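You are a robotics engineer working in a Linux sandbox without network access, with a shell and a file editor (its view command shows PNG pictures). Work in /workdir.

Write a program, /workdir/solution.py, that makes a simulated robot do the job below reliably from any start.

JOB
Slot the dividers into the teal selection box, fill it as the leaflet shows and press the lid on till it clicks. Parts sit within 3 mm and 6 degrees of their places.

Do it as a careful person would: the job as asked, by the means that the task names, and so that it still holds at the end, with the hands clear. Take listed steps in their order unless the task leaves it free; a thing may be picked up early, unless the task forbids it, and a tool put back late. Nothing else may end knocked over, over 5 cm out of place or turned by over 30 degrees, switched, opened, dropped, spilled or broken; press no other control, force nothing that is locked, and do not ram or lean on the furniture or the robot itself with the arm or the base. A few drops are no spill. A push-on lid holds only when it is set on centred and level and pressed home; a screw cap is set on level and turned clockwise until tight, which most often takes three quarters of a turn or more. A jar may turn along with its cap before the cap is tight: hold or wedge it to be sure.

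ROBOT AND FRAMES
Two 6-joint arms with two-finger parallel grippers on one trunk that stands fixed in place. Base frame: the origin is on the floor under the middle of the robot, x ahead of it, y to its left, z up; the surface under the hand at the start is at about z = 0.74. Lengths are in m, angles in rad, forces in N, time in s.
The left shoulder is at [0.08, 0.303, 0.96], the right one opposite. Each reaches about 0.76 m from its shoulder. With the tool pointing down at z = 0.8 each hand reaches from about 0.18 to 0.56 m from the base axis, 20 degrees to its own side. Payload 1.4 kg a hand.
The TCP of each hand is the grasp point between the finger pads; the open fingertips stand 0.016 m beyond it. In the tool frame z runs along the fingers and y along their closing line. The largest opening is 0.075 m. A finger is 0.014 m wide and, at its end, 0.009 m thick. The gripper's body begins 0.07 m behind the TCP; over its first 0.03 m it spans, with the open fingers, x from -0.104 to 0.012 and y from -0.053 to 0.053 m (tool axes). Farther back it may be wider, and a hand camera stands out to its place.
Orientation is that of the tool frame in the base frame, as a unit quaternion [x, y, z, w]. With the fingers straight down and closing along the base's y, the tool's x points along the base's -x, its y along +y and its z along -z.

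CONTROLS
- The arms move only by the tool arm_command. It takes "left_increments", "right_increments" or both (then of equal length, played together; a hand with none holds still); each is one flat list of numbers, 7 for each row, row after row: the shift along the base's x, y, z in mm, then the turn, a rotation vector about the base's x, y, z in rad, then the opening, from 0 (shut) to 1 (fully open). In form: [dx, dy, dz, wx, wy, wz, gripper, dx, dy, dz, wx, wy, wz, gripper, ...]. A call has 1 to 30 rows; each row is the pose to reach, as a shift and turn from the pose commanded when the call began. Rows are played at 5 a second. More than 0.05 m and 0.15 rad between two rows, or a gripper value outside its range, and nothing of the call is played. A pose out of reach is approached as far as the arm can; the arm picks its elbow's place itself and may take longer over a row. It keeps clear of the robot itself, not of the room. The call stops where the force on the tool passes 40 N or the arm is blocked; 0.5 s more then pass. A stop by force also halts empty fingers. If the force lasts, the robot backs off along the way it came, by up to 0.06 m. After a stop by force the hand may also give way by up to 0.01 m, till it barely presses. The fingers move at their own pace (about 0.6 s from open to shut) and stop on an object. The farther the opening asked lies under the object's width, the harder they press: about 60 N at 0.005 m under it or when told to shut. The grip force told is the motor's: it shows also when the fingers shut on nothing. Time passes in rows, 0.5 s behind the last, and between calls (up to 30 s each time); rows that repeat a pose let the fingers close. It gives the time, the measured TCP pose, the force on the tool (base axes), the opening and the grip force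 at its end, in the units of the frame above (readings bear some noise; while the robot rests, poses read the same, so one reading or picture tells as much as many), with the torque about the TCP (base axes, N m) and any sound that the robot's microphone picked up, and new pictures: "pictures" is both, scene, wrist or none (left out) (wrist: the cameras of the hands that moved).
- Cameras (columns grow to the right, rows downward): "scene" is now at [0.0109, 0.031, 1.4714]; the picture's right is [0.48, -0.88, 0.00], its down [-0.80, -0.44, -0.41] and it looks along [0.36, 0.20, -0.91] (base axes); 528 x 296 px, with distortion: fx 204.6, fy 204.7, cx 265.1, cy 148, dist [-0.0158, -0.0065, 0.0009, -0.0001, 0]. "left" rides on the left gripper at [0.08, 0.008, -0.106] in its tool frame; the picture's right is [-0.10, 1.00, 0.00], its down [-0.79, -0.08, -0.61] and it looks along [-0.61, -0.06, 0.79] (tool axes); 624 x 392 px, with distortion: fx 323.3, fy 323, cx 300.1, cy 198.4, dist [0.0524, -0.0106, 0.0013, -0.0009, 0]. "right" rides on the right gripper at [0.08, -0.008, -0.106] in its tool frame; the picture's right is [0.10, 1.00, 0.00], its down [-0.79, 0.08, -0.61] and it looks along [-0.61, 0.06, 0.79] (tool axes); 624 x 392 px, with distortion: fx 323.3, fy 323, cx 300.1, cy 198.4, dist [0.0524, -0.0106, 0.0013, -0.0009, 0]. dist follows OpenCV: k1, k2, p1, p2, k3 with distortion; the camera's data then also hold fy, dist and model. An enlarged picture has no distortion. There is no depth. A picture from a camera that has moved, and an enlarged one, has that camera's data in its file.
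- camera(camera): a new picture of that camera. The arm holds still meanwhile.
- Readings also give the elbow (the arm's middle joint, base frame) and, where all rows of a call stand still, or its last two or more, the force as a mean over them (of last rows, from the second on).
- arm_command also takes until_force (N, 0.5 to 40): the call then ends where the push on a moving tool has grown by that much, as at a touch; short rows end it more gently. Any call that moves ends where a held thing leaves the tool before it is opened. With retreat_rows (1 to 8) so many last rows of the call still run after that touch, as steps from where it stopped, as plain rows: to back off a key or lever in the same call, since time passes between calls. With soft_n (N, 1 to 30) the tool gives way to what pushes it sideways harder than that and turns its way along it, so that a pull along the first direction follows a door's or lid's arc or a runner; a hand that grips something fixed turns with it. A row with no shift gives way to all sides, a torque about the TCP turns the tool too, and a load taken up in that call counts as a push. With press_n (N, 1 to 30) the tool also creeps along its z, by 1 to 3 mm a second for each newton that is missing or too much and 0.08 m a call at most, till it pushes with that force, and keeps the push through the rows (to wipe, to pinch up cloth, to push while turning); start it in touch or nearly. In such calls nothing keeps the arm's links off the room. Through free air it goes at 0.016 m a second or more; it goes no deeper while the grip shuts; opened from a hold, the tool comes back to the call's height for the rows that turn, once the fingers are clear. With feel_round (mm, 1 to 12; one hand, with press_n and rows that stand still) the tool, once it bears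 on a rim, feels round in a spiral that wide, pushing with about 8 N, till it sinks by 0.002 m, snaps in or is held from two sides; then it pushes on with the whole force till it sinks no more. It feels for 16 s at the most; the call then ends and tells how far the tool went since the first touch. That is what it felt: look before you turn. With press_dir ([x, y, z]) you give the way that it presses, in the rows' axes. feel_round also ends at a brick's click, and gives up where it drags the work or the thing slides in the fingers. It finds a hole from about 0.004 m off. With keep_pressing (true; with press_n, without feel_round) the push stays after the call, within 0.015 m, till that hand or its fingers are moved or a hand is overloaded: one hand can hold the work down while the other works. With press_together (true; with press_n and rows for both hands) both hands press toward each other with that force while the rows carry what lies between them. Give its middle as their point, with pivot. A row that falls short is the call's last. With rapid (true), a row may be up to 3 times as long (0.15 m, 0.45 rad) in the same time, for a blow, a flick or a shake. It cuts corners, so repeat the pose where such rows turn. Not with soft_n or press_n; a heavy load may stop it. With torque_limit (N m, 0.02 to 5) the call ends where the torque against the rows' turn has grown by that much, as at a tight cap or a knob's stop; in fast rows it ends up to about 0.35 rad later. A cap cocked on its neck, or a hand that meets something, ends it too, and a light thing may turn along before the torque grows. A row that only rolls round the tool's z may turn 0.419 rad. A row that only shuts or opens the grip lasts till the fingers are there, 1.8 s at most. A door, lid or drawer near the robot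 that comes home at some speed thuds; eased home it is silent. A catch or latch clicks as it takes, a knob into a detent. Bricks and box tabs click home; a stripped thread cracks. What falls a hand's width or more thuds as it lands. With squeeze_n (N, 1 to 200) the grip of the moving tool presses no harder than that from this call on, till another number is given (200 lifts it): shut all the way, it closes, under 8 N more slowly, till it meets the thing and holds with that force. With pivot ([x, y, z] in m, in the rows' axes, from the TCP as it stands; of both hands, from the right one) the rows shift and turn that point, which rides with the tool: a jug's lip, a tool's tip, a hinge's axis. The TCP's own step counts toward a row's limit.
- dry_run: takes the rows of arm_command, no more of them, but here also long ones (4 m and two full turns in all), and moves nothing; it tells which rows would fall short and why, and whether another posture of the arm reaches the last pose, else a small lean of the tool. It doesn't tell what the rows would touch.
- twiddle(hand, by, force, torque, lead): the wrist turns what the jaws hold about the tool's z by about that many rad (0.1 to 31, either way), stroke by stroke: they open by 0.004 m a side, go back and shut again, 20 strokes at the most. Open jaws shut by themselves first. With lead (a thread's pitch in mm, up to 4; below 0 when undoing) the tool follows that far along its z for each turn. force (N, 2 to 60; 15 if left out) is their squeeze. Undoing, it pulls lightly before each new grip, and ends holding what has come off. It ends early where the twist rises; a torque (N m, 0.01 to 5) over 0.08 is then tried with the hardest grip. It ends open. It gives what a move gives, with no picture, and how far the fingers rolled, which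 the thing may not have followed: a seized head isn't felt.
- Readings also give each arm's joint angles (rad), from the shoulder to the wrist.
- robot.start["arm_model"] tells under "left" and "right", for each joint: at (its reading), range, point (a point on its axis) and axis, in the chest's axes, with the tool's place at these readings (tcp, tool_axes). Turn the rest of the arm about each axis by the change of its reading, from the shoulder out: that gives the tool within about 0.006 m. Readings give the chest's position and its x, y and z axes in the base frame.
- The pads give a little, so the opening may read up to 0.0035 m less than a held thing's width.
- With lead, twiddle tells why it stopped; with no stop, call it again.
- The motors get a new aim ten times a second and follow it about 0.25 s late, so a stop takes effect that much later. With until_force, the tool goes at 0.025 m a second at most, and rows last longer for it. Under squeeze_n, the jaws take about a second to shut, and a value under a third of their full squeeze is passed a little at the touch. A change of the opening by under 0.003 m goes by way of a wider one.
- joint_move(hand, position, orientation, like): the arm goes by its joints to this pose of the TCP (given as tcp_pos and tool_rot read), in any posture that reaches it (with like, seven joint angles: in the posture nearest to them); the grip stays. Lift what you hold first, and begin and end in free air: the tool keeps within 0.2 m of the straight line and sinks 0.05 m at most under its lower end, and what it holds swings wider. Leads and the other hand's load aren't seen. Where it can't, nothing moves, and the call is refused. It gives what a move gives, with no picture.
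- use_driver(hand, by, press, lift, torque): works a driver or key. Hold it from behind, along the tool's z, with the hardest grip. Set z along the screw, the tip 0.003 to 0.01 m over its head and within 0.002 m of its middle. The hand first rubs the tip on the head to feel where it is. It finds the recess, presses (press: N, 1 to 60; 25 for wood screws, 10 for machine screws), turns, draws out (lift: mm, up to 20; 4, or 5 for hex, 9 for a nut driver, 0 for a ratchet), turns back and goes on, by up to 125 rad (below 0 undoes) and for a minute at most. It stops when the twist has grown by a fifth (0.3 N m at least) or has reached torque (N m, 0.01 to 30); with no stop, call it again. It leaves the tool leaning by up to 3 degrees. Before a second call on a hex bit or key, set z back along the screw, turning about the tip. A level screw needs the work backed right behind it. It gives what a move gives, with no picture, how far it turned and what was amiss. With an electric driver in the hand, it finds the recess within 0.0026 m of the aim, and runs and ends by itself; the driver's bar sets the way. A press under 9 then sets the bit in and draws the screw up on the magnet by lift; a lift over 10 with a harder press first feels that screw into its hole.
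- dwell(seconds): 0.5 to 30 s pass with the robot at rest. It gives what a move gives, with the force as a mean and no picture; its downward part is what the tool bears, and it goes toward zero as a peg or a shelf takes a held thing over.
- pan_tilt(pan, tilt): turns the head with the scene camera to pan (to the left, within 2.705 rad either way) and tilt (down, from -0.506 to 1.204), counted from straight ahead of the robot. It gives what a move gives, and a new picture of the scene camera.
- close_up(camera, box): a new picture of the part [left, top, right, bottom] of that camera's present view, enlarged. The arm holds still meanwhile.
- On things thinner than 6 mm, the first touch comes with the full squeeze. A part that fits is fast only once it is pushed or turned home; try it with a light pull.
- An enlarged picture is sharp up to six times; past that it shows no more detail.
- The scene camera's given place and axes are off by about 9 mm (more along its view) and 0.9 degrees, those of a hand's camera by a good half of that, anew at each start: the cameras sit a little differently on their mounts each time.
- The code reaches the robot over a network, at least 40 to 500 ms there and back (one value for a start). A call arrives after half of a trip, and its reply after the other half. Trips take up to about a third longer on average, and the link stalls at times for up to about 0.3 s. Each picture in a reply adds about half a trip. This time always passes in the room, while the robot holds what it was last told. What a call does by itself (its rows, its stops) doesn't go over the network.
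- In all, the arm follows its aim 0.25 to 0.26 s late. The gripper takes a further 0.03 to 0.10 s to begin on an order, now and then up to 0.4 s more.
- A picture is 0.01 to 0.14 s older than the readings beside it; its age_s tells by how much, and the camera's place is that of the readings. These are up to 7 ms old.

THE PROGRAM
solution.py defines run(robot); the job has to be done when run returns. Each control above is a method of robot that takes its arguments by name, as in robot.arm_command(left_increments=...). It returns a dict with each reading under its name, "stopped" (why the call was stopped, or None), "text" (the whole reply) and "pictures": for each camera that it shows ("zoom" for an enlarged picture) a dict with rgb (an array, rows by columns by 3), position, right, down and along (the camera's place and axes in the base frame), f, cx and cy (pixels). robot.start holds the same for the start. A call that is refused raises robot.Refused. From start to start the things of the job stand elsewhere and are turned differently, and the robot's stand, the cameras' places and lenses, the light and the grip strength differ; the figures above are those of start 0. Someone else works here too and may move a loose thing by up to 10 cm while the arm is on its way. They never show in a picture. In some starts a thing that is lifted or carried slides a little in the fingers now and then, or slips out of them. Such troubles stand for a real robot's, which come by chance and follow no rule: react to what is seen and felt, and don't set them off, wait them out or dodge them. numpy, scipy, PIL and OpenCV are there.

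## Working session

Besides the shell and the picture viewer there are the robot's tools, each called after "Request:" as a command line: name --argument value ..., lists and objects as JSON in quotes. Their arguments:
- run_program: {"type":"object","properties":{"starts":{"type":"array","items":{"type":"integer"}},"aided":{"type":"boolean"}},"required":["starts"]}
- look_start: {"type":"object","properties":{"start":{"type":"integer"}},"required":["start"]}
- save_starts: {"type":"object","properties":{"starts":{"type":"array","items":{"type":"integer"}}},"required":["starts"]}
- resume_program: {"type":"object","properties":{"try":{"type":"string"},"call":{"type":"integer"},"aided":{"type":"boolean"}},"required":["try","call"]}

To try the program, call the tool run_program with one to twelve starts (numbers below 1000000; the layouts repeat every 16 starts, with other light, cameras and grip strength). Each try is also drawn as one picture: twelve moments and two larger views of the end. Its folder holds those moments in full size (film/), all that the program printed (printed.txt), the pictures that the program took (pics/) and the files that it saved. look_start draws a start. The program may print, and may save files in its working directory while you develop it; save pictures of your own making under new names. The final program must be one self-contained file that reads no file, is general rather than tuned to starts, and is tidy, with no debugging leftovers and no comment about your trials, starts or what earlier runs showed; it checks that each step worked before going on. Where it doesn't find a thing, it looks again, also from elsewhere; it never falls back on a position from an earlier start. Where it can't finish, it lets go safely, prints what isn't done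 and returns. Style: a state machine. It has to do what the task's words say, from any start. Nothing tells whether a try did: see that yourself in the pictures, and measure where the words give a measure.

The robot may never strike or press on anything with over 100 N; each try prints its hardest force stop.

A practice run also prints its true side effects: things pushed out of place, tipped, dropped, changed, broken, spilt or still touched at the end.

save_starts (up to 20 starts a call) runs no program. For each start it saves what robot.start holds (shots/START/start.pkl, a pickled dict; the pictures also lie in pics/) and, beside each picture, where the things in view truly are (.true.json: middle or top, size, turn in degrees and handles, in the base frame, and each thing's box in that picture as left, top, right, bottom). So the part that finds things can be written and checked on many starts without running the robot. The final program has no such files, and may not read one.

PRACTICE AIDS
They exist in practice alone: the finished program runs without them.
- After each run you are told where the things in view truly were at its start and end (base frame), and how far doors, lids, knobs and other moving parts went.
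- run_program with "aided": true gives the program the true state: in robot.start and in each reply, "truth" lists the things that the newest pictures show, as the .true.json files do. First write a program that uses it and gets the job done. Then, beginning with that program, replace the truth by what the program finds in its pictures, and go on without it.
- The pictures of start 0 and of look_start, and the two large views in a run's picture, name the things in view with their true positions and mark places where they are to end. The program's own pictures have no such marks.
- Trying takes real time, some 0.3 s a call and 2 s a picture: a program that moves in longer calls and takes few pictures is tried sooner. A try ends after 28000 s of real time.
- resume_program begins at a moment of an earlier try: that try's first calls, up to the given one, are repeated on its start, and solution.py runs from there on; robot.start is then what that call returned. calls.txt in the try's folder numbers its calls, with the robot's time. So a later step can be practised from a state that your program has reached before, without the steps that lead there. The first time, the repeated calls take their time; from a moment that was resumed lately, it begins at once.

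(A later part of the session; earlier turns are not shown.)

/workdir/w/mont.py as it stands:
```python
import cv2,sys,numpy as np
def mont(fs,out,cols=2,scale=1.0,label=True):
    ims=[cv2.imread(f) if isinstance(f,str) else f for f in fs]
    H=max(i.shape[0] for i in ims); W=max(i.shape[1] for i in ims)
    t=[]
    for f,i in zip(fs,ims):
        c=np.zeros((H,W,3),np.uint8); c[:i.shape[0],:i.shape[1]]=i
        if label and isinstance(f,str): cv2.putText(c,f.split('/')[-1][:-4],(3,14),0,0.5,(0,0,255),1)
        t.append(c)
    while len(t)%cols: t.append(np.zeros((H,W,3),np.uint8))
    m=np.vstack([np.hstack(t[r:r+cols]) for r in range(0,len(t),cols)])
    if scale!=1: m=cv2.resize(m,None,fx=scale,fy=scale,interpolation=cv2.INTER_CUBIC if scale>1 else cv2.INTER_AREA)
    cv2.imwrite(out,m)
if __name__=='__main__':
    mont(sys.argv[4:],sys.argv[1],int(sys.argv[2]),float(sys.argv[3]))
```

```bash
cd /workdir && for s in 42 43 44 45 47; do echo "--- $s"; grep "RECOVER\|BACK\|gone\|nudge\|NO REACH\|HALT\|no plan\|seek held.*share 0.[0-4]" runs/030_start$s/dbg.txt | tr -s ' ' | cut -c1-110 | head -12; done
```

```text
--- 42
391 scout: gone
--- 43
139 RECOVER 2.0 [ 403.2 -104.2 798.4]
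160 RECOVER 2.0 [ 405. -104.9 800.4]
166 NO REACH
491 scout: gone
--- 44
122 RECOVER 2.1 [348. 9.2 798.3]
197 scout: gone
225 -- nudge
227 nudge [ 1.6 -0.7 3.2 1.7 -9.8 -3. ] [-0.9 -1.1 5. ]
231 nudged [ 0.1 0.1 -1.3 0.2 -8.2 0.6] [-0.3 0.3 0.7]
286 no plan for toffee brownie 0
369 -- nudge
371 nudge [ 5.2 -9.8 8.5 -34.4 -20.8 -1. ] [ 0.2 -0.6 8.5]
373 nudged [-0.1 0.3 -1.8 6.1 0.7 1.1] [0.3 0.9 0.3]
376 -- nudge
378 nudge [ 5.2 -10.4 8.6 -37.4 -21.9 0.6] [ 2.8 -2.2 6.9]
384 nudged [ 0.2 0.5 -2.4 8.7 9.3 -1.3] [-1. 1.5 -0.5]
--- 45
146 RECOVER 2.5 [ 389. -147.9 795.3]
--- 47
292 scout: gone
312 -- nudge
314 nudge [-0.8 -0.2 2.7 -1. -0.7 -1.7] [-1. -1.1 4.4]
320 nudged [ 0.5 0.3 -1.6 10.5 -0.1 0.9] [-0.8 1. 0.3]
456 scout: gone
458 scout: gone
472 RECOVER 26.0 [399.7 73.6 821.4]
481 RECOVER 26.0 [401.9 75.3 826.4]
```

```bash
cd /workdir && ls runs/030_start42/fit39[15]* runs/030_start42/fit40[03]* runs/030_start43/fit49[15]* runs/030_start44/fit453* | xargs -n1 basename | tr '\n' ' '; python3 w/mont.py /tmp/m.png 2 0.75 $(ls runs/030_start42/fit395* | tail -1) $(ls runs/030_start42/fit403* | head -1) $(ls runs/030_start43/fit495* | tail -1) $(ls runs/030_start44/fit453* | tail -1)
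```

```text
fit391_357.jpg fit395_360.jpg fit400_362.jpg fit403_363.jpg fit403_364.jpg fit491_385.jpg fit495_387.jpg fit453_383.jpg 
```

View /tmp/m.png

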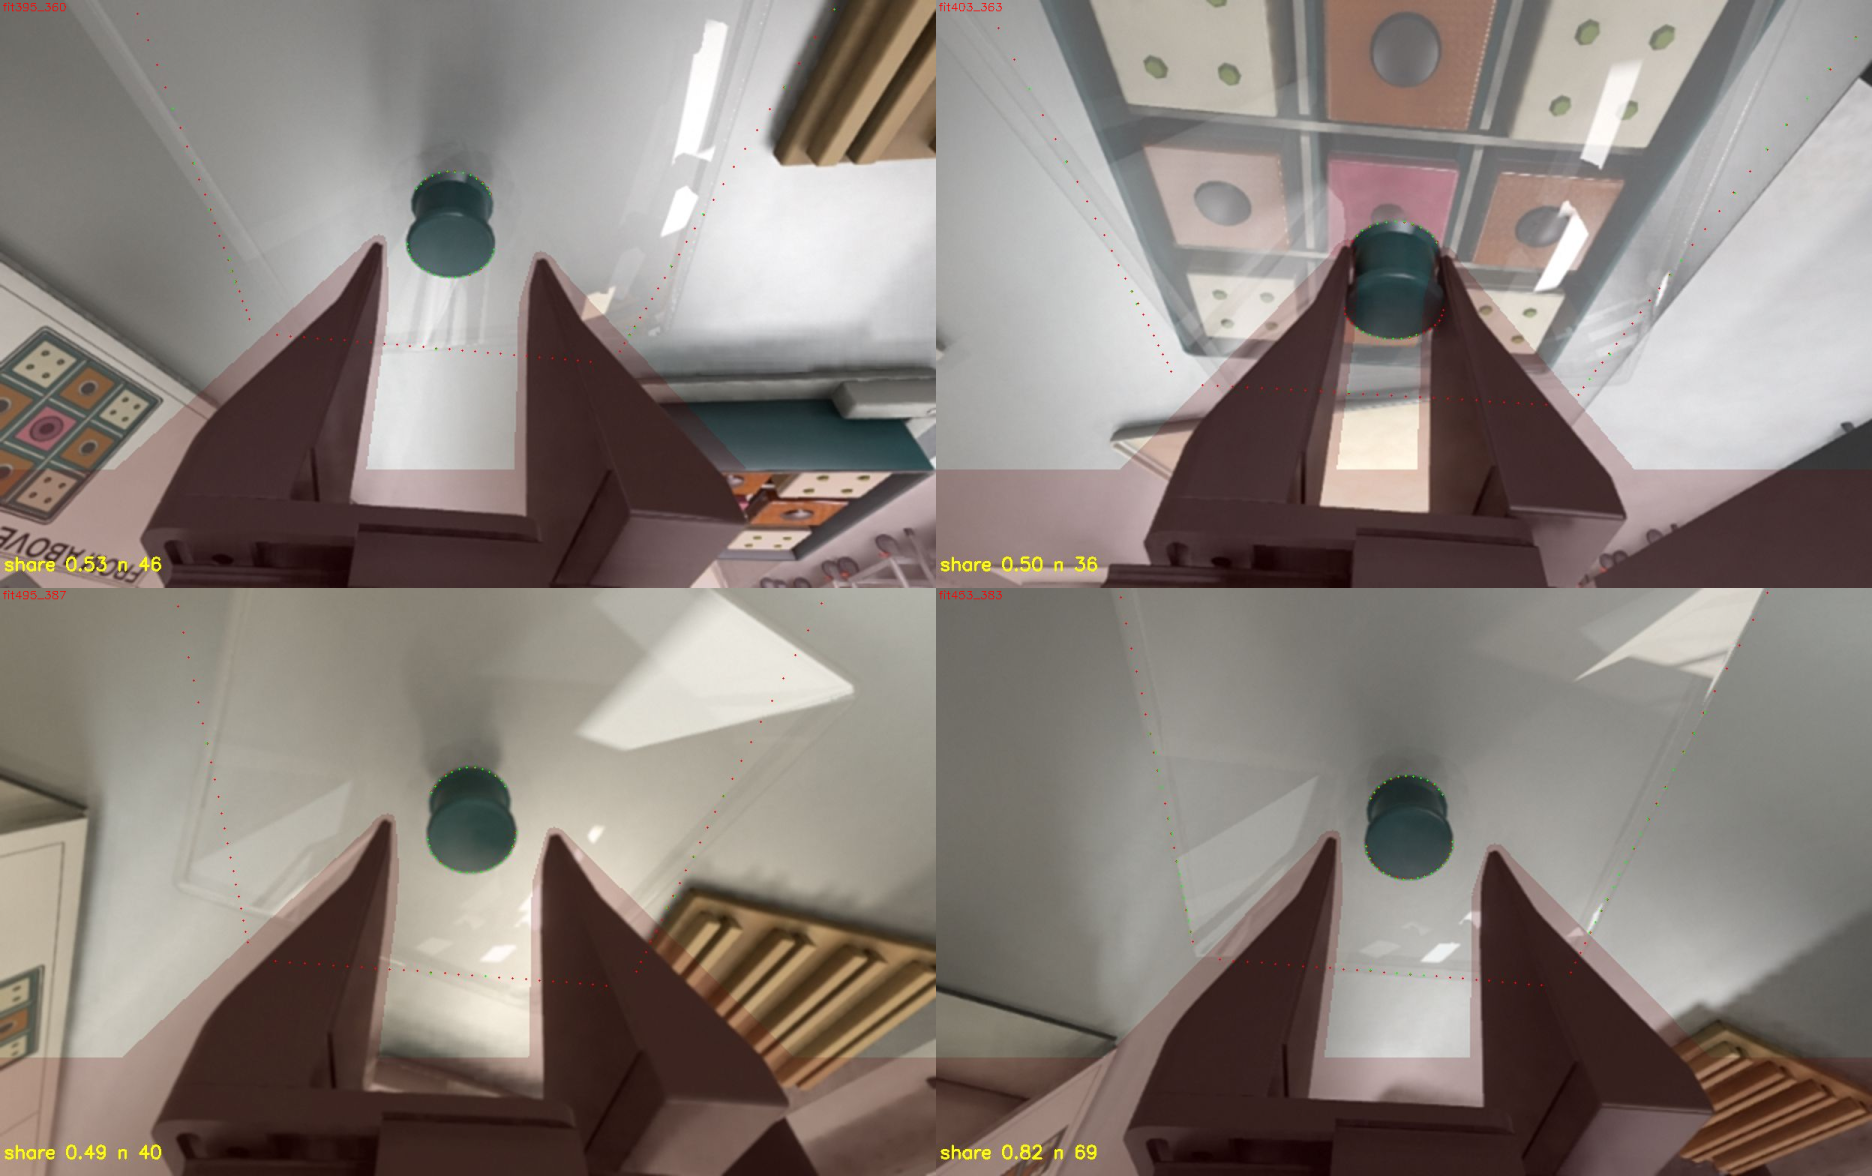

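```bash
cd /workdir && for s in 40 41 46; do echo "--- $s"; grep -v "confirm\|notch \[\| follow \| trim \|^[0-9]* -- \| box \|found\| cal \| miss \| aim \| held \[" runs/030_start$s/dbg.txt | awk '$1>38' | tr -s ' ' | cut -c1-125 | head -42; done
```

```text
--- 40
47 last look [-0.2 -0.3 -0.2 0. 0.4 5.5] share 0.79
48 grasp off [ 0.3 -0. -0.5 -0. -1.2 0. ] width 1.9 50.1
49 drawn 15.083793207964547 [ 9. -0.4 -0.1] [-6. 1.2 1.9]
51 == 0 notch-up divider right [ 259.1 -249.7 770.6] yaw 91>90 pitch 0.0
53 ! None ["right hand out of reach, approached as far as the arm can: row 15 (row 15: the arm would meet the robot's body; s
53 HALTED in scout out of reach
53 RECOVER 22.0 [ 225.5 -246.6 843. ]
66 survey ['lid', 'notch-u', 'notch-u', 'notch-d', 'notch-d', 'raspber', 'toffee ', 'toffee ', 'toffee ', 'toffee ', 'pistach
66 == 0 notch-up divider right [ 264.4 -256.4 770.5] yaw 92>90 pitch 0.0
72 last look [ 0.2 0.3 0.1 -0. -0.5 1.6] share 0.87
73 grasp off [ 0. -0. -0.2 0. 2.7 0. ] width 2.2 21.7
77 side on [-0.8 0.2 -1.6 0.7 -0.4 -0.1] share 1.00 n 55
80 align [ 2.5 -1.4 3.3 -16.8 -8.4 -0.5]
86 align [-0.7 0.5 1.1 -7.2 5.2 -0.5]
88 lowered [ 0.2 -1. -0.7 -3. -5.5 -2.6] [-1.6 1. 5.8]
93 placed notch-u [26. 0.] world [0.8 1.2] 0.2 deg share 0.66
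93 == 1 notch-up divider right [ 230.4 -257.8 770.2] yaw -88>90 pitch 0.0
99 ! None ["right hand out of reach, approached as far as the arm can: row 1 (row 1: the arm would meet the robot's body; sho
99 HALTED in grasp out of reach
99 RECOVER 21.8 [ 222.9 -244.9 800. ]
112 survey ['lid', 'notch-u', 'notch-d', 'notch-d', 'raspber', 'toffee ', 'toffee ', 'toffee ', 'toffee ', 'pistach', 'pistac
112 == 1 notch-up divider right [ 232.3 -258. 769.8] yaw -88>90 pitch 0.0
117 ! None ["right hand out of reach, approached as far as the arm can: row 1 (row 1: the arm would meet the robot's body; sh
117 HALTED in grasp out of reach
117 RECOVER 21.9 [ 223.7 -246.3 801.6]
130 survey ['lid', 'notch-u', 'notch-d', 'notch-d', 'raspber', 'toffee ', 'toffee ', 'toffee ', 'toffee ', 'pistach', 'pistac
130 == 1 notch-up divider right [ 232.2 -257.6 770.2] yaw -88>90 pitch 0.0
135 ! None ["right hand out of reach, approached as far as the arm can: row 2 (row 2: the arm would meet the robot's body; sh
135 HALTED in grasp out of reach
135 RECOVER 22.0 [ 223.9 -244.5 801.5]
148 survey ['lid', 'notch-u', 'notch-d', 'notch-d', 'raspber', 'toffee ', 'toffee ', 'toffee ', 'toffee ', 'pistach', 'pistac
148 == 1 notch-up divider right [ 232.2 -257.4 770.4] yaw -88>90 pitch 0.0
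153 ! None ["right hand out of reach, approached as far as the arm can: row 1 (row 1: the arm would meet the robot's body; sh
153 HALTED in grasp out of reach
153 RECOVER 21.9 [ 223.1 -245.6 800.9]
166 survey ['lid', 'notch-u', 'notch-d', 'notch-d', 'raspber', 'toffee ', 'toffee ', 'toffee ', 'toffee ', 'pistach', 'pistac
166 == 1 notch-up divider right [ 232.3 -257.6 770.2] yaw -88>90 pitch 0.0
171 ! None ["right hand out of reach, approached as far as the arm can: row 1 (row 1: the arm would meet the robot's body; sh
171 HALTED in grasp out of reach
171 RECOVER 21.8 [ 222.8 -244.4 800.9]
184 survey ['lid', 'notch-u', 'notch-d', 'notch-d', 'raspber', 'toffee ', 'toffee ', 'toffee ', 'toffee ', 'pistach', 'pistac
184 == 1 notch-up divider right [ 232.2 -257.6 770.2] yaw -88>90 pitch 0.0
--- 41
47 last look [-0. -0.2 -0.1 -0. -0.1 3.8] share 0.74
48 grasp off [-0.4 0. -0.2 0. -8.5 0. ] width 2.0 20.6
52 side on [ 6.5 0.1 -1.8 -2.5 7.6 0.3] share 0.88 n 59
55 align [ 0.3 0.4 -0.9 0.7 1.9 2. ]
57 lowered [ 0.2 -0.3 -0.4 0.1 0.6 -0.8] [0.5 0.7 4.7]
62 placed notch-u [26. 0.] world [-0.1 1.9] 0.2 deg share 0.58
62 == 1 notch-up divider right [ 318.3 -285.2 770.1] yaw 69>91 pitch 0.0
69 last look [-0. -0.9 -0.1 -0. -0.1 1.1] share 0.68
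70 grasp off [ 0.7 -0. 0.4 -0. 0.6 0. ] width 2.1 20.2
74 side on [ 6.1 0.1 -1.3 -1.7 10. 0.2] share 0.89 n 55
77 align [-0.3 -1. 1.1 0.5 2.2 -1.2]
80 align [ 0.2 0.3 -0.4 4.9 -3.2 0.5]
82 lowered [ 1.3 0.4 -0.1 -5.8 -3.1 -0.1] [1.5 0.3 4.8]
87 placed notch-u [-26. 0.] world [-0.6 1.6] 0.4 deg share 0.53
87 == 2 notch-down divider right [ 383.1 -309.5 770.3] yaw 69>1 pitch 0.1
95 last look [-0. 0.3 -0.1 -0. -0.1 2.6] share 0.76
96 grasp off [-0.5 0. 0.2 0. -5.3 0. ] width 1.8 20.0
100 side on [-0.5 0.1 -2.1 -2.8 10.1 -0.1] share 0.73 n 49
103 align [ 0.7 -1.5 0.3 -5.9 -0.9 -0.3]
106 align [-0.5 1.1 0.7 8. 10.5 5. ]
108 align [-0.5 0.8 0.6 1.5 9. -1.2]
110 lowered [ 1.7 1.8 16.9 5.2 -8.7 7.9] [ 0. 1.4 11.5]
110 RECOVER 1.8 [388.9 17.4 798.1]
116 side on [ 15.4 -0.2 3.4 -5.6 -236.6 -0.9] share 0.79 n 48
119 align [ 1.4 0.5 3.3 -5. -6.7 -11.4]
121 align [ 0.4 -0.3 3.5 -14.8 -1.1 -6.5]
123 lowered [-0.2 0.3 13.4 6. 4. -1.1] [0.8 1.7 7.7]
123 RECOVER 2.2 [373.4 15.2 795.3]
129 side on [ -2.8 -0.2 3.2 -4.9 -260.5 -0.9] share 1.00 n 51
129 NO REACH
133 == 2 notch-down divider right [ 351.6 -301. 769.9] yaw 69>1 pitch 0.1
142 last look [ 0. -0.7 -0.1 -0. -0. -2.7] share 0.76
143 grasp off [-0.3 -0. 1. -0. 12.4 -0. ] width 2.3 20.4
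147 side on [14.4 0.1 -1.1 -3.2 7.7 0.4] share 1.00 n 68
150 align [ 1. -8. -6.6 -25.5 12.8 -4.4]
150 RECOVER 2.3 [373. 8.2 815.9]
156 side on [ 0.4 -0.1 1.8 -4.6 -3.6 0.1] share 0.90 n 60
159 align [ -3.5 -7. -4.1 -29.1 17. -1.1]
164 align [ 1.3 -0.2 -2.3 -2.8 3.7 5.7]
166 align [ 0.2 0.1 -2.2 -3.5 8.3 3.3]
168 lowered [-0.9 1.3 28.9 0.1 0.7 2.5] [ 3.7 2.3 18.8]
168 RECOVER 2.3 [371. 17.2 806.4]
--- 46
45 last look [-0.2 -0.8 -0.3 -0. 0.6 -1.4] share 0.88
46 grasp off [ 0.2 -0. 0.7 0. 0.4 0. ] width 2.1 21.9
50 side on [ -7.7 0.7 -9.4 0.4 -58.9 -1.1] share 0.91 n 60
53 align [ 0.5 -0.1 1.3 -5.9 -3.7 -6.8]
55 align [-0. -0.2 1.6 -4.9 -2.8 1.3]
57 lowered [-1.3 -0.6 3.1 2.8 1. -2.9] [-0.4 0. 5.8]
62 placed notch-u [26. 0.] world [0.1 0. ] 0.4 deg share 0.93
62 == 1 notch-up divider right [ 283.6 -345.6 770.9] yaw 85>91 pitch 0.0
66 == 1 notch-up divider right [ 335.8 -343.7 769.7] yaw 85>91 pitch 0.0
72 last look [ 0. 0.8 -0. -0. -0. 0.3] share 0.79
73 grasp off [-0.3 0. 0.2 0. 1.9 -0. ] width 2.4 21.9
77 side on [ -3.2 0.5 -7.3 2.3 -56.6 -0.2] share 0.88 n 57
80 RECOVER 2.4 [368.2 -88. 830.7]
86 side on [-0.8 -0. -0.1 -5.9 12.4 -0. ] share 0.89 n 56
89 RECOVER 2.4 [365.4 -88.6 827.6]
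95 side on [ 0.6 -0.1 0.7 -7.6 -1. -0.1] share 0.89 n 57
98 RECOVER 2.4 [364.9 -90.4 827.8]
104 side on [-0.2 0. -0.6 -6.5 -0.1 -0.1] share 0.89 n 56
107 RECOVER 2.4 [366.4 -87.9 828.5]
113 side on [-0.1 -0. 0.3 -5.3 2.4 -0. ] share 0.89 n 57
116 RECOVER 2.4 [366.8 -89.2 828.6]
122 side on [-0.3 -0. -0.2 -6.3 -1.5 -0.1] share 0.89 n 58
125 RECOVER 2.4 [366.2 -88.1 828.1]
131 side on [ 0.4 -0. 0.1 -4.4 -1.4 -0.1] share 0.89 n 57
134 RECOVER 2.4 [366.3 -88.8 828.7]
```

```bash
cd /workdir && grep " box \| cal \|mount" runs/030_start41/dbg.txt | tr -s ' ' | cut -c1-100 | head -36 | tail -28; R=runs/030_start41; python3 w/mont.py /tmp/m.png 3 0.5 $(ls $R/fit051* | tail -1) $(ls $R/fit052* | tail -1) $(ls $R/fit057* | tail -1) $(ls $R/fit062* | head -1) $(ls $R/fit099* | tail -1) $(ls $R/fit100* | tail -1) $(ls $R/fit108* | tail -1)  $(ls $R/fit110* | tail -1) $(ls $R/fit116* | tail -1)
```

```text
31 mount right [ 5.7 0.7 -10.4 2. 1.3 0.6] share 1.00
31 cal right [ 3.4 -13. -1.1 -60.1 4.5 -19.1] share 0.89 s 1.5
31 cal right [ 1.6 0.8 -0.3 5.6 -6.9 -0.5] share 0.88 s 0.9
31 cal right [-0.2 1.7 0.8 -0.3 -2.2 -0.3] share 0.87 s 1.0
31 cal right [ 0.9 1.9 0.1 -3.2 -0.8 -4.9] share 0.82 s 1.4
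31 cal right [-1. 1.7 1.4 3.5 -4.7 1.9] share 0.88 s 1.3
31 cal right [ 1.8 0.2 0.6 0.5 -7.2 0. ] share 0.91 s 1.2
51 box right [-0.8 0.3 0.5 2.1 3.7 2.1] share 0.87 n 122 s 1.2
52 head box [ 0. -0. 0.1 -0.1 -0. -0.7] share 0.75
55 box right [ 0.3 -1.2 0.6 -2.5 0.1 -0.7] share 0.86 n 121 s 1.3
57 box right [-1.4 1. 0.3 1.2 1.3 4.6] share 0.92 n 108 s 1.7
62 box right [-0.2 1.4 -0.8 2.1 -1.8 4. ] share 0.91 n 117 s 1.9
73 box right [-1.1 -1. 0.6 -2.8 3.7 2.9] share 0.90 n 126 s 1.8
74 head box [-0.1 0.3 0.2 -0. -1.5 0.1] share 0.83
77 box right [-0.8 -0. 0.2 -1.3 -1.1 0.8] share 0.93 n 127 s 1.0
80 box right [ 0.4 0.4 0.2 1. -3.4 1.1] share 0.91 n 124 s 1.3
82 box right [-0.1 -1.2 -0.7 -2.3 0.9 -1.4] share 0.91 n 89 s 1.0
87 box right [ 0.9 2. 0.9 4.7 -3.2 -0.8] share 0.94 n 130 s 1.8
99 box right [ 0.1 -0.9 0.1 -1.4 1.6 -0.9] share 0.90 n 126 s 0.8
100 head box [-0.1 0.5 0. 0.1 -0.7 0.3] share 0.85
103 box right [-1.5 1.8 -0.1 1. 0.8 4.2] share 0.90 n 115 s 1.5
106 box right [ 0.6 -0.3 0.5 0.1 -0.3 -2. ] share 0.88 n 114 s 1.3
108 box right [ 0.9 -0.8 0.1 -1. -1.8 -3.5] share 0.88 n 114 s 1.8
110 box right [-0.1 0.3 -1.3 -0.4 2.2 -1.1] share 0.91 n 96 s 1.8
115 box right [ 0.6 0. -0.2 0.5 -0.5 -1.5] share 0.91 n 128 s 0.6
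116 head box [ 0.6 0.7 0.3 0.6 -0.2 -2.7] share 0.84
119 box right [ 0.2 0.4 0.4 1. -0.1 -3.7] share 0.91 n 115 s 0.9
121 box right [-0.5 -0. 0.4 -0.4 2.3 -1.2] share 0.90 n 113 s 1.4
```

View /tmp/m.png

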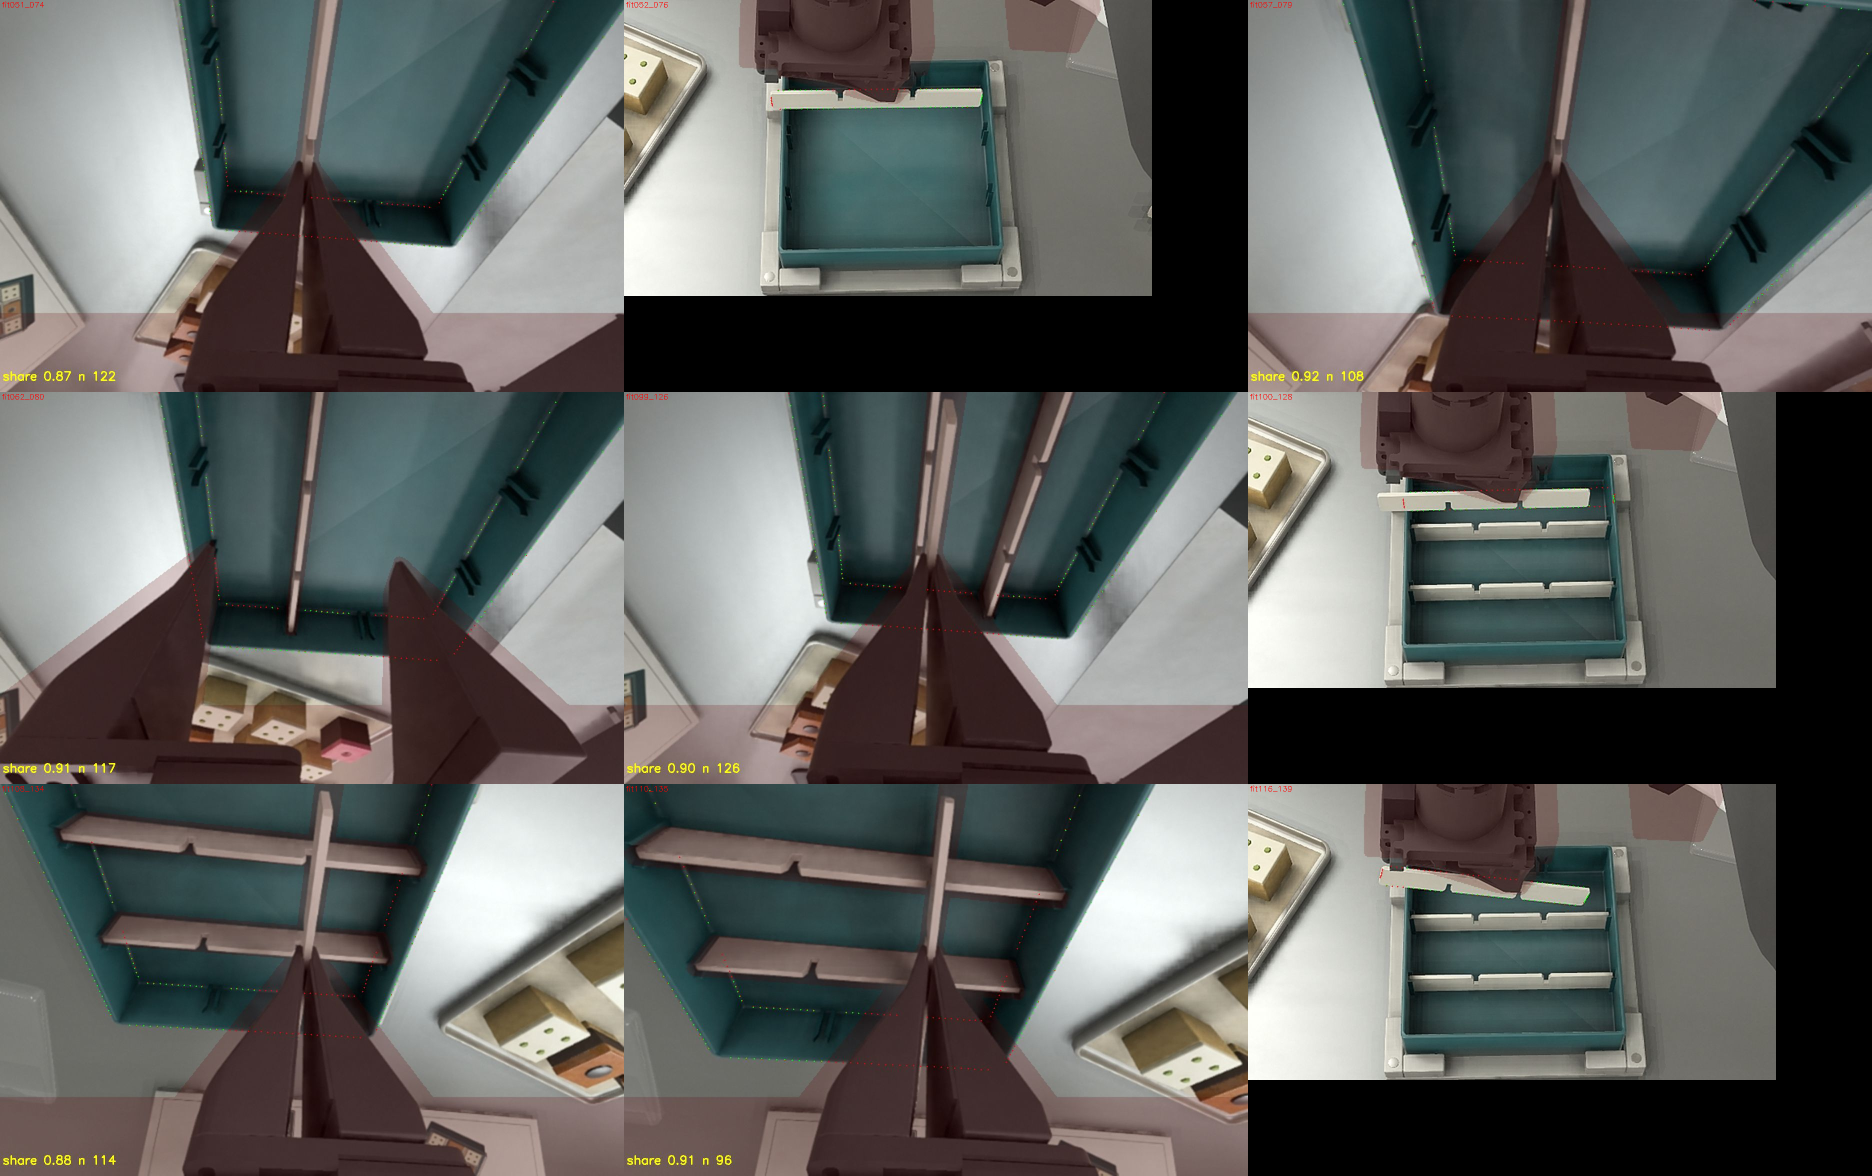

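```bash
cd /workdir && R=runs/030_start41; grep -v "confirm\|notch \[\| follow \| trim \|^[0-9]* -- " $R/dbg.txt | awk '$1>=87 && $1<=96 || $1>=38 && $1<=48' | tr -s ' ' | cut -c1-200;  ls $R | grep "fit0[489]" | tr '\n' ' '; python3 w/mont.py /tmp/m.png 2 0.75 $(ls $R/fit042* | tail -1) $(ls $R/fit047* | tail -1) $(ls $R/fit091* | tail -1) $(ls $R/fit095* | tail -1)
```

```text
38 found [('raspber', [335, 263, 773]), ('toffee ', [464, 357, 773]), ('toffee ', [396, 390, 773]), ('toffee ', [518, 326, 773]), ('toffee ', [502, 260, 773]), ('pistach', [411, 220, 773]), ('pistach'
38 found [('notch-d', [386, -305, 771]), ('notch-d', [355, -293, 770]), ('notch-u', [324, -281, 771]), ('notch-u', [294, -269, 770])]
38 found [('lid', [551, -264, 773])]
38 survey ['lid', 'notch-d', 'notch-d', 'notch-u', 'notch-u', 'raspber', 'toffee ', 'toffee ', 'toffee ', 'toffee ', 'pistach', 'pistach', 'pistach', 'pistach']
38 == 0 notch-up divider right [ 293.5 -269.3 770.4] yaw 69>91 pitch 0.1
40 found [('notch-d', [350, -294, 770]), ('notch-u', [318, -285, 770]), ('notch-u', [288, -273, 770])]
42 aim [ 0.1 -1.7 -0.2 -1.1 0.3 -2.6] share 0.69 s 0.4
42 miss [-1. 3.4 -1.6 7.7 0.6 2.1]
47 last look [-0. -0.2 -0.1 -0. -0.1 3.8] share 0.74
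48 grasp off [-0.4 0. -0.2 0. -8.5 0. ] width 2.0 20.6
87 box right [ 0.9 2. 0.9 4.7 -3.2 -0.8] share 0.94 n 130 s 1.8
87 placed notch-u [-26. 0.] world [-0.6 1.6] 0.4 deg share 0.53
87 == 2 notch-down divider right [ 383.1 -309.5 770.3] yaw 69>1 pitch 0.1
89 found [('notch-d', [379, -321, 770]), ('notch-d', [352, -301, 770])]
91 aim [ 0.1 -0.7 -0.3 0.4 0. -0.7] share 0.82 s 0.3
91 miss [ 1.8 0.8 -0.9 -4.2 1.7 2.9]
95 last look [-0. 0.3 -0.1 -0. -0.1 2.6] share 0.76
96 grasp off [-0.5 0. 0.2 0. -5.3 0. ] width 1.8 20.0
fit040_057.jpg fit040_058.jpg fit040_059.jpg fit040_060.jpg fit040_061.jpg fit040_062.jpg fit040_063.jpg fit040_064.jpg fit040_065.jpg fit040_066.jpg fit040_067.jpg fit040_068.jpg fit040_069.jpg fit040_070.jpg fit042_071.jpg fit047_072.jpg fit080_104.jpg fit080_105.jpg fit082_106.jpg fit087_107.jpg fit087_108.jpg fit089_109.jpg fit089_110.jpg fit089_111.jpg fit089_112.jpg fit089_113.jpg fit089_114.jpg fit089_115.jpg fit089_116.jpg fit089_117.jpg fit089_118.jpg fit089_119.jpg fit089_120.jpg fit089_121.jpg fit089_122.jpg fit091_123.jpg fit095_124.jpg fit099_125.jpg fit099_126.jpg 
```

View /tmp/m.png

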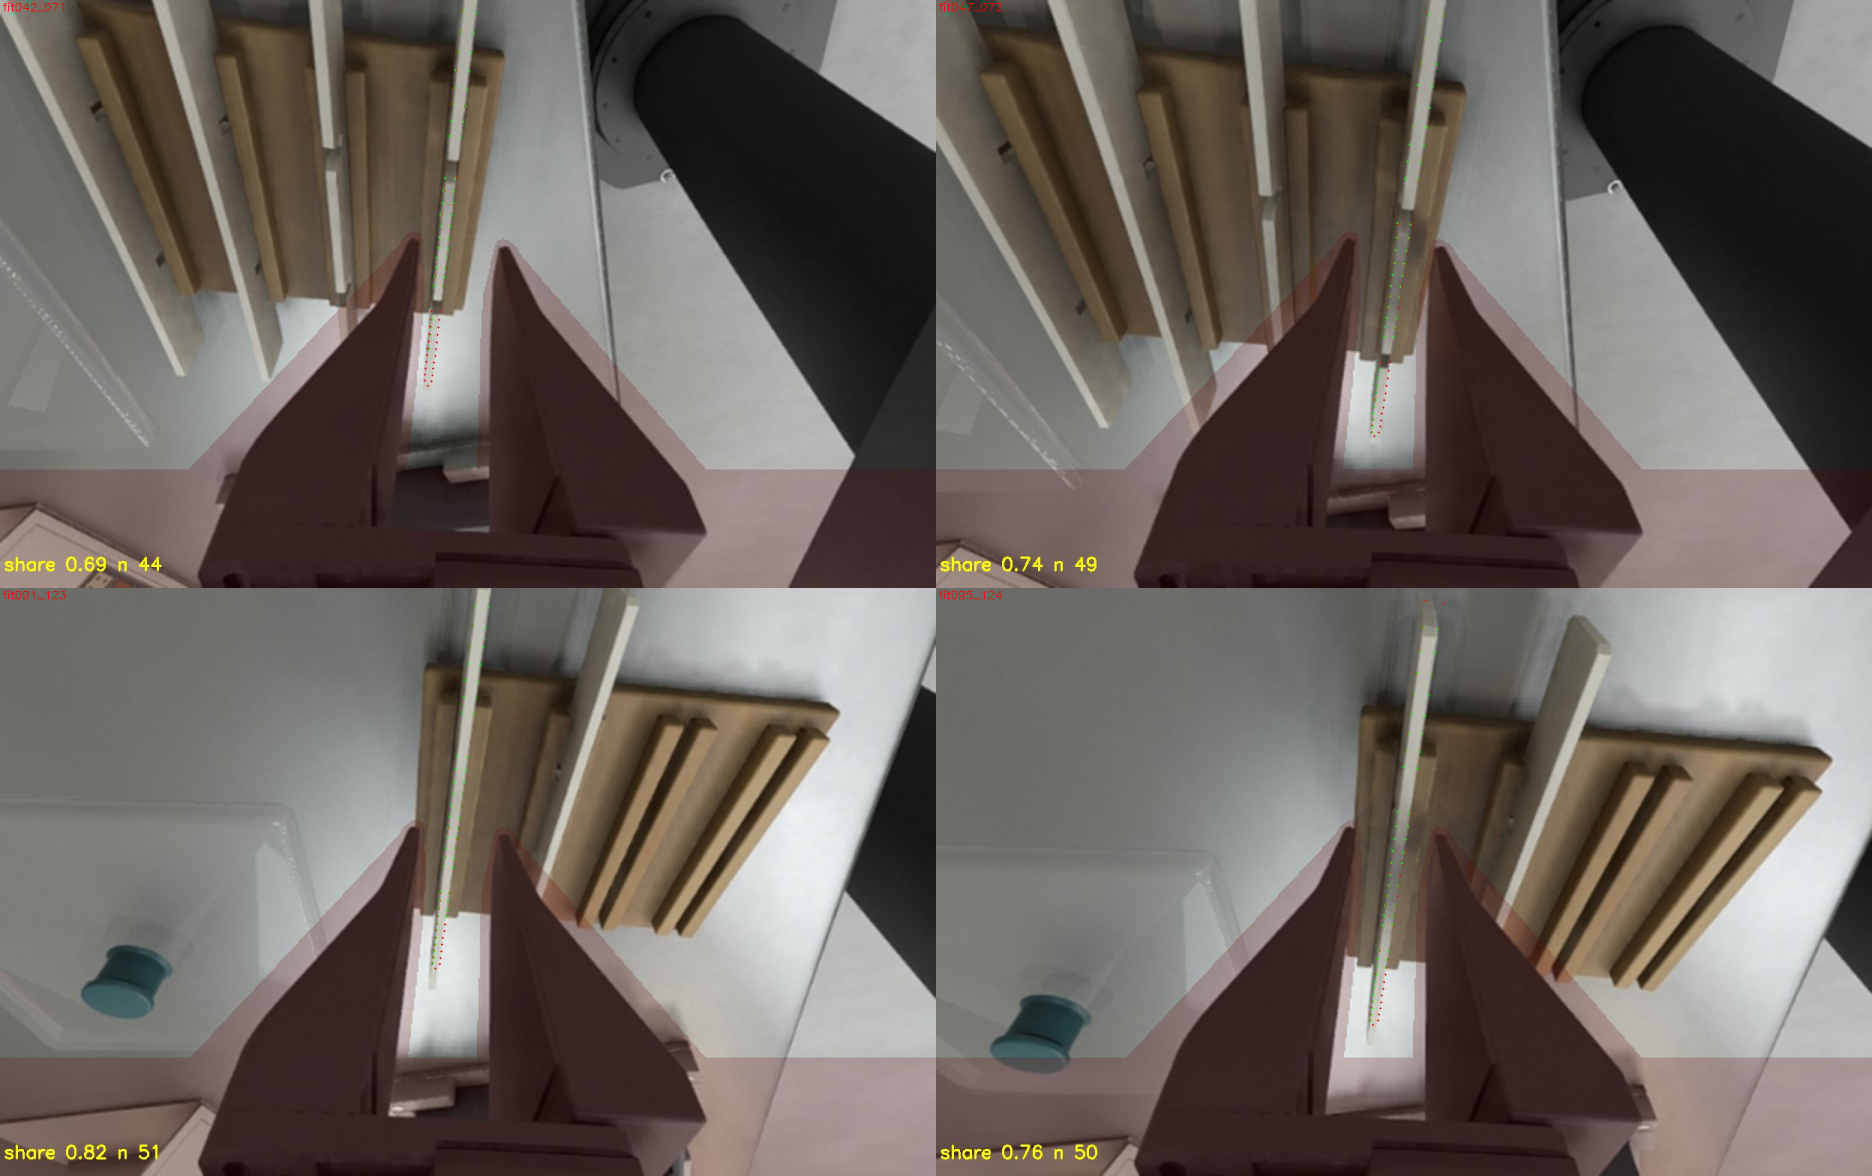

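```bash
cd /workdir && R=runs/030_start46; grep -v "confirm\|notch \[\| follow \| trim \|^[0-9]* -- " $R/dbg.txt | awk '$1>=38 && $1<=82' | tr -s ' ' | cut -c1-150; python3 w/mont.py /tmp/m.png 3 0.5 $(ls $R/fit045* | tail -1) $(ls $R/fit049* | tail -1) $(ls $R/fit050* | tail -1) $(ls $R/fit062* | tail -1) $(ls $R/fit072* | tail -1) $(ls $R/fit076* | tail -1) $(ls $R/fit077* | tail -1)  $(ls $R/fit080* | tail -1) $(ls $R/fit086* | tail -1)
```

```text
38 found [('raspber', [341, 137, 773]), ('toffee ', [406, 285, 774]), ('toffee ', [507, 287, 774]), ('toffee ', [500, 227, 773]), ('toffee ', [311, 27
38 found [('notch-d', [382, -356, 770]), ('notch-d', [349, -352, 771]), ('notch-u', [317, -349, 770]), ('notch-u', [284, -346, 771])]
38 found [('lid', [513, -326, 773])]
38 survey ['lid', 'notch-d', 'notch-d', 'notch-u', 'notch-u', 'raspber', 'toffee ', 'toffee ', 'toffee ', 'toffee ', 'pistach', 'pistach', 'pistach', 
38 == 0 notch-up divider right [ 316.6 -349.3 770.3] yaw 85>91 pitch 0.0
40 found [('notch-d', [393, -350, 770]), ('notch-d', [363, -354, 770]), ('notch-u', [302, -345, 770])]
42 aim [-0.7 1.1 -3.8 4.4 2.2 -0.5] share 1.00 s 1.1
42 miss [-0.2 2.8 1.6 7.4 0.2 2.5]
45 last look [-0.2 -0.8 -0.3 -0. 0.6 -1.4] share 0.88
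46 grasp off [ 0.2 -0. 0.7 0. 0.4 0. ] width 2.1 21.9
49 held [ 0. -0.1 -0. 10. -0.1 4. ] share 0.58 n 14 w 2.1
49 box right [ 4.3 -4.5 0.8 -7. 11.9 7.2] share 0.42 n 60 s 3.1
50 head box [-0.2 0.1 0. 0.6 -0.2 -1. ] share 0.92
50 side on [ -7.7 0.7 -9.4 0.4 -58.9 -1.1] share 0.91 n 60
53 held [ 0. 0.1 -0. 4.8 0. -5.1] share 1.00 n 27 w 2.1
53 box right [ 0.6 -0.2 0.2 0.8 4. 6.6] share 0.44 n 62 s 1.5
53 align [ 0.5 -0.1 1.3 -5.9 -3.7 -6.8]
55 held [-0. -0. -0. 1.1 -0. -0.3] share 1.00 n 27 w 2.1
55 box right [ 0.1 -0.3 -0.2 1. 3.9 1.2] share 0.46 n 64 s 0.7
55 align [-0. -0.2 1.6 -4.9 -2.8 1.3]
57 box right [ 0. -2.5 -1.7 0.2 0.5 -7.4] share 0.39 n 47 s 2.8
57 lowered [-1.3 -0.6 3.1 2.8 1. -2.9] [-0.4 0. 5.8]
62 box right [ 0.6 -0.6 -0.1 -1.4 2. 0.5] share 0.43 n 59 s 0.9
62 placed notch-u [26. 0.] world [0.1 0. ] 0.4 deg share 0.93
62 == 1 notch-up divider right [ 283.6 -345.6 770.9] yaw 85>91 pitch 0.0
64 found [('notch-d', [398, -358, 768]), ('notch-d', [367, -346, 770]), ('notch-u', [336, -344, 770])]
66 aim [ -0.1 -0.8 0.1 -0.6 0. -20.8] share 0.12 s 0.4
66 == 1 notch-up divider right [ 335.8 -343.7 769.7] yaw 85>91 pitch 0.0
68 found [('notch-d', [400, -347, 770]), ('notch-d', [368, -351, 770]), ('notch-u', [338, -345, 770])]
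70 aim [-3.3 1.6 -2.4 5.2 4. 0.6] share 1.00 s 1.5
70 miss [ 2. -1.4 3.5 -0.7 -1.9 -0.6]
72 last look [ 0. 0.8 -0. -0. -0. 0.3] share 0.79
73 grasp off [-0.3 0. 0.2 0. 1.9 -0. ] width 2.4 21.9
76 held [ 0. -0.3 -0. -6.8 -0. 5.5] share 0.44 n 11 w 2.4
76 box right [ 1.5 -0. 0.7 -0.9 -3.1 5.3] share 0.45 n 65 s 1.6
77 head box [-0. 0.8 -0.1 0.8 -0.1 -0.1] share 0.90
77 side on [ -3.2 0.5 -7.3 2.3 -56.6 -0.2] share 0.88 n 57
80 held [ 0. 0.3 0. 13.5 -0. -9. ] share 1.00 n 26 w 2.4
80 box right [ 4.5 -3.3 -1.3 -8.5 -6.6 -11.9] share 0.11 n 15 s 5.1
80 RECOVER 2.4 [368.2 -88. 830.7]
```

View /tmp/m.png

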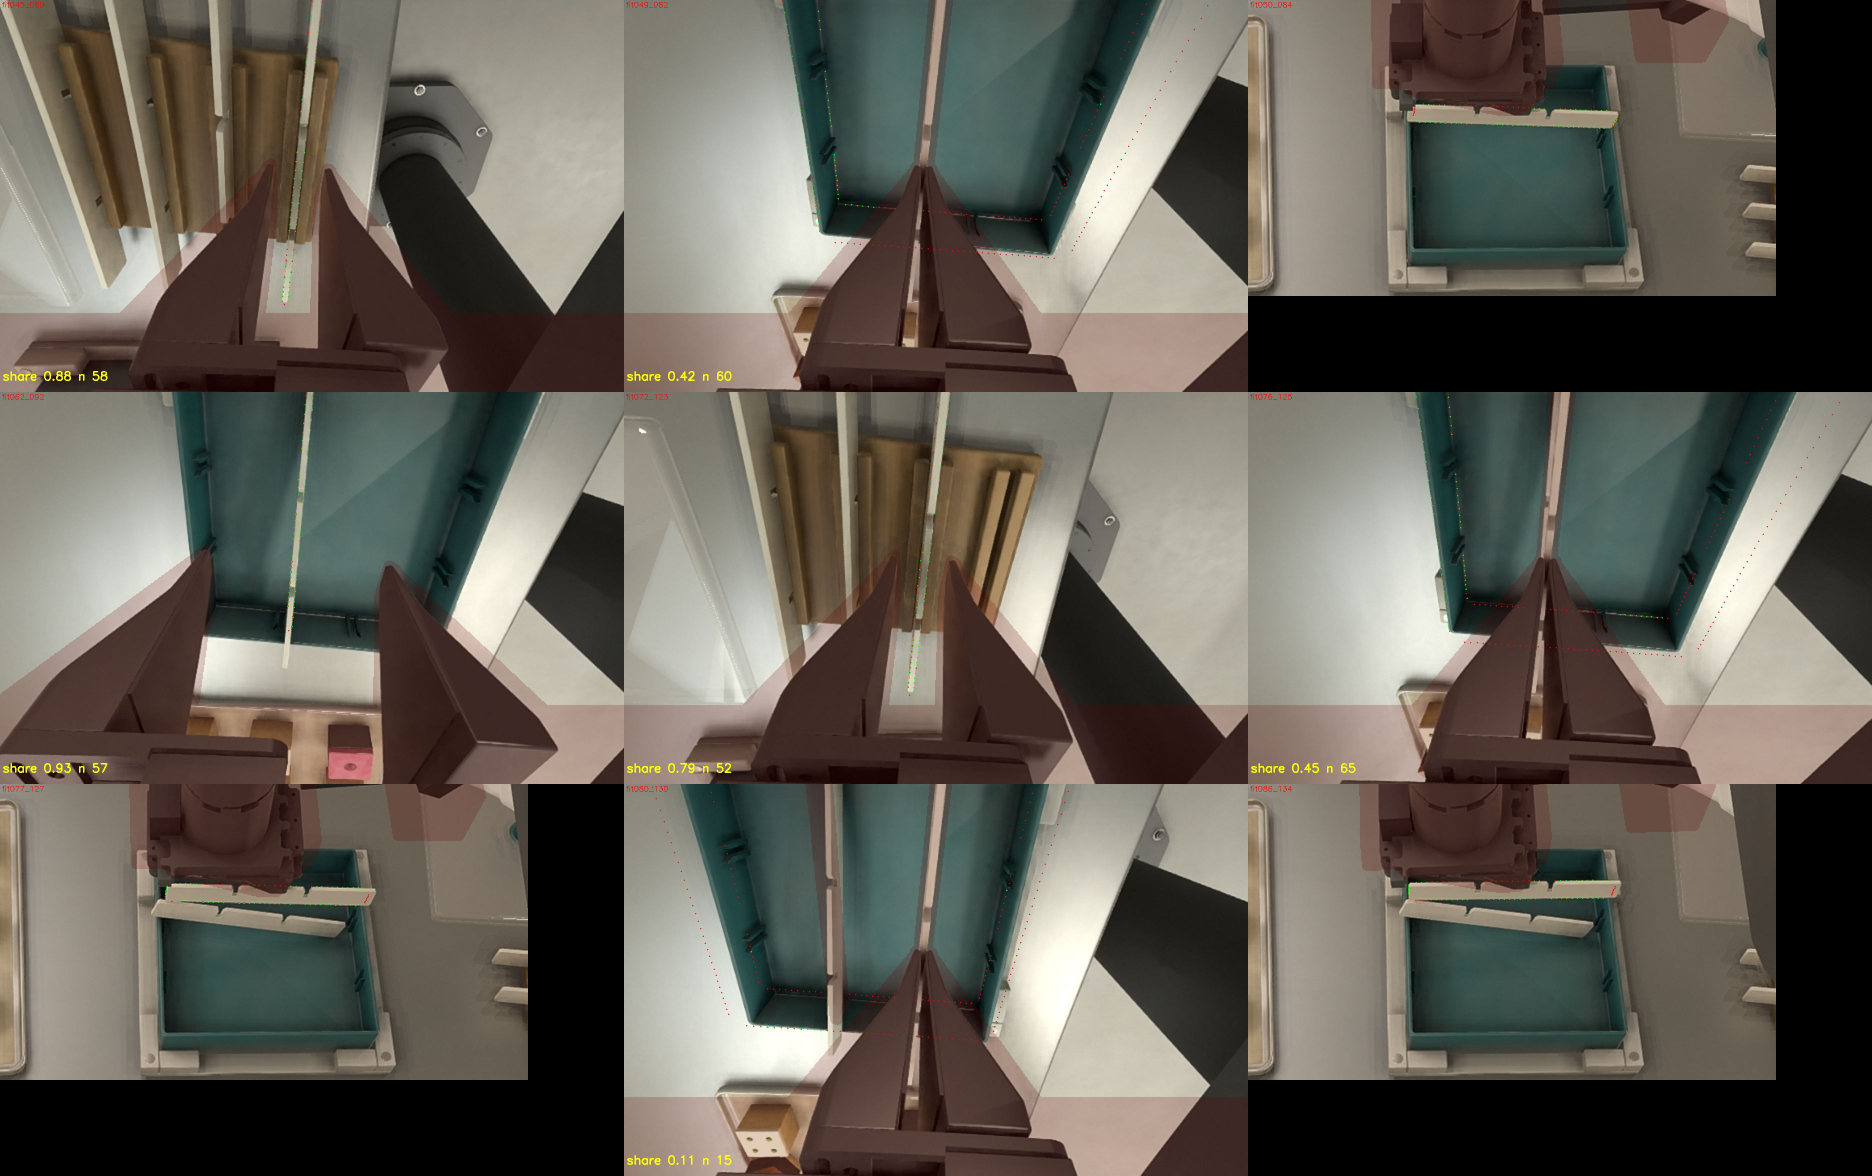

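```bash
cd /workdir && R=runs/030_start46; grep " cal \|mount\|scene box" $R/dbg.txt | tr -s ' ' | cut -c1-100; ls $R | grep fit031 | tr '\n' ' '; python3 w/mont.py /tmp/m.png 3 0.5 $(ls $R/fit031* | tail -6); echo; cat runs/0{29,30}_start*/dbg.txt | grep " cal " | awk '{for(i=1;i<=NF;i++) if($i=="share") print $(i+1)}' | sort | uniq -c | head -12 | tr '\n' ' '; echo;  cat runs/0{29,30}_start*/dbg.txt | grep " box [lr]" | awk '{for(i=1;i<=NF;i++) if($i=="share") printf "%.1f\n", $(i+1)}' | sort | uniq -c | tr '\n' ' '
```

```text
6 scene box [ 6.9 -1.9 -5.2 20.7 -3.4 2.6] share 1.00
18 mount left [-0.4 -4.4 0.7 2.7 -0.9 3.3] share 0.98
18 cal left [-14.7 -35.9 6.1 -38.7 -18.5 -8.3] share 0.73 s 1.7
18 cal left [ 0.2 0.9 -2.8 -17.4 17.5 -0.1] share 0.54 s 2.9
18 cal left [ 2.7 0.7 -1.3 -0.1 2. 8.2] share 0.71 s 2.1
18 cal left [ 0.5 -1. 1.6 0.9 7.9 -0.7] share 0.63 s 1.7
18 cal left [ 5. -3.2 -2. -18.9 22.6 -4.7] share 0.75 s 4.6
18 cal left [ 1.1 -0.9 1.5 1.8 5.8 -1.7] share 0.89 s 1.8
31 mount right [ 1.3 -1.8 -7.2 0.1 -7.1 0.4] share 1.00
31 cal right [-18. -33.4 11.1 -65. -26.2 -7.3] share 0.65 s 2.6
31 cal right [-6.5 12.4 -2.6 26.5 34.1 15.4] share 0.35 s 6.5
31 cal right [ 2. -1.2 -1.1 9.8 -9.2 6. ] share 0.52 s 1.9
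31 cal right [ 0.4 -1.2 -6.6 -7.8 16.4 -11. ] share 0.58 s 2.9
31 cal right [ 4.2 -26.4 -8.4 -35.4 25. -17.7] share 0.32 s 10.4
31 cal right [ 11.4 3.7 -4.9 31.7 -23. -2.9] share 0.36 s 5.6
fit031_015.jpg fit031_016.jpg fit031_017.jpg fit031_018.jpg fit031_019.jpg fit031_020.jpg fit031_021.jpg 
      1 0.32       1 0.35       1 0.36       1 0.52       1 0.54       1 0.58       1 0.63       1 0.65       1 0.71       1 0.72       1 0.73       1 0.74 
      3 0.0       2 0.1       5 0.2       4 0.3      19 0.4       9 0.5      11 0.6      12 0.7     114 0.8     287 0.9     129 1.0 
```

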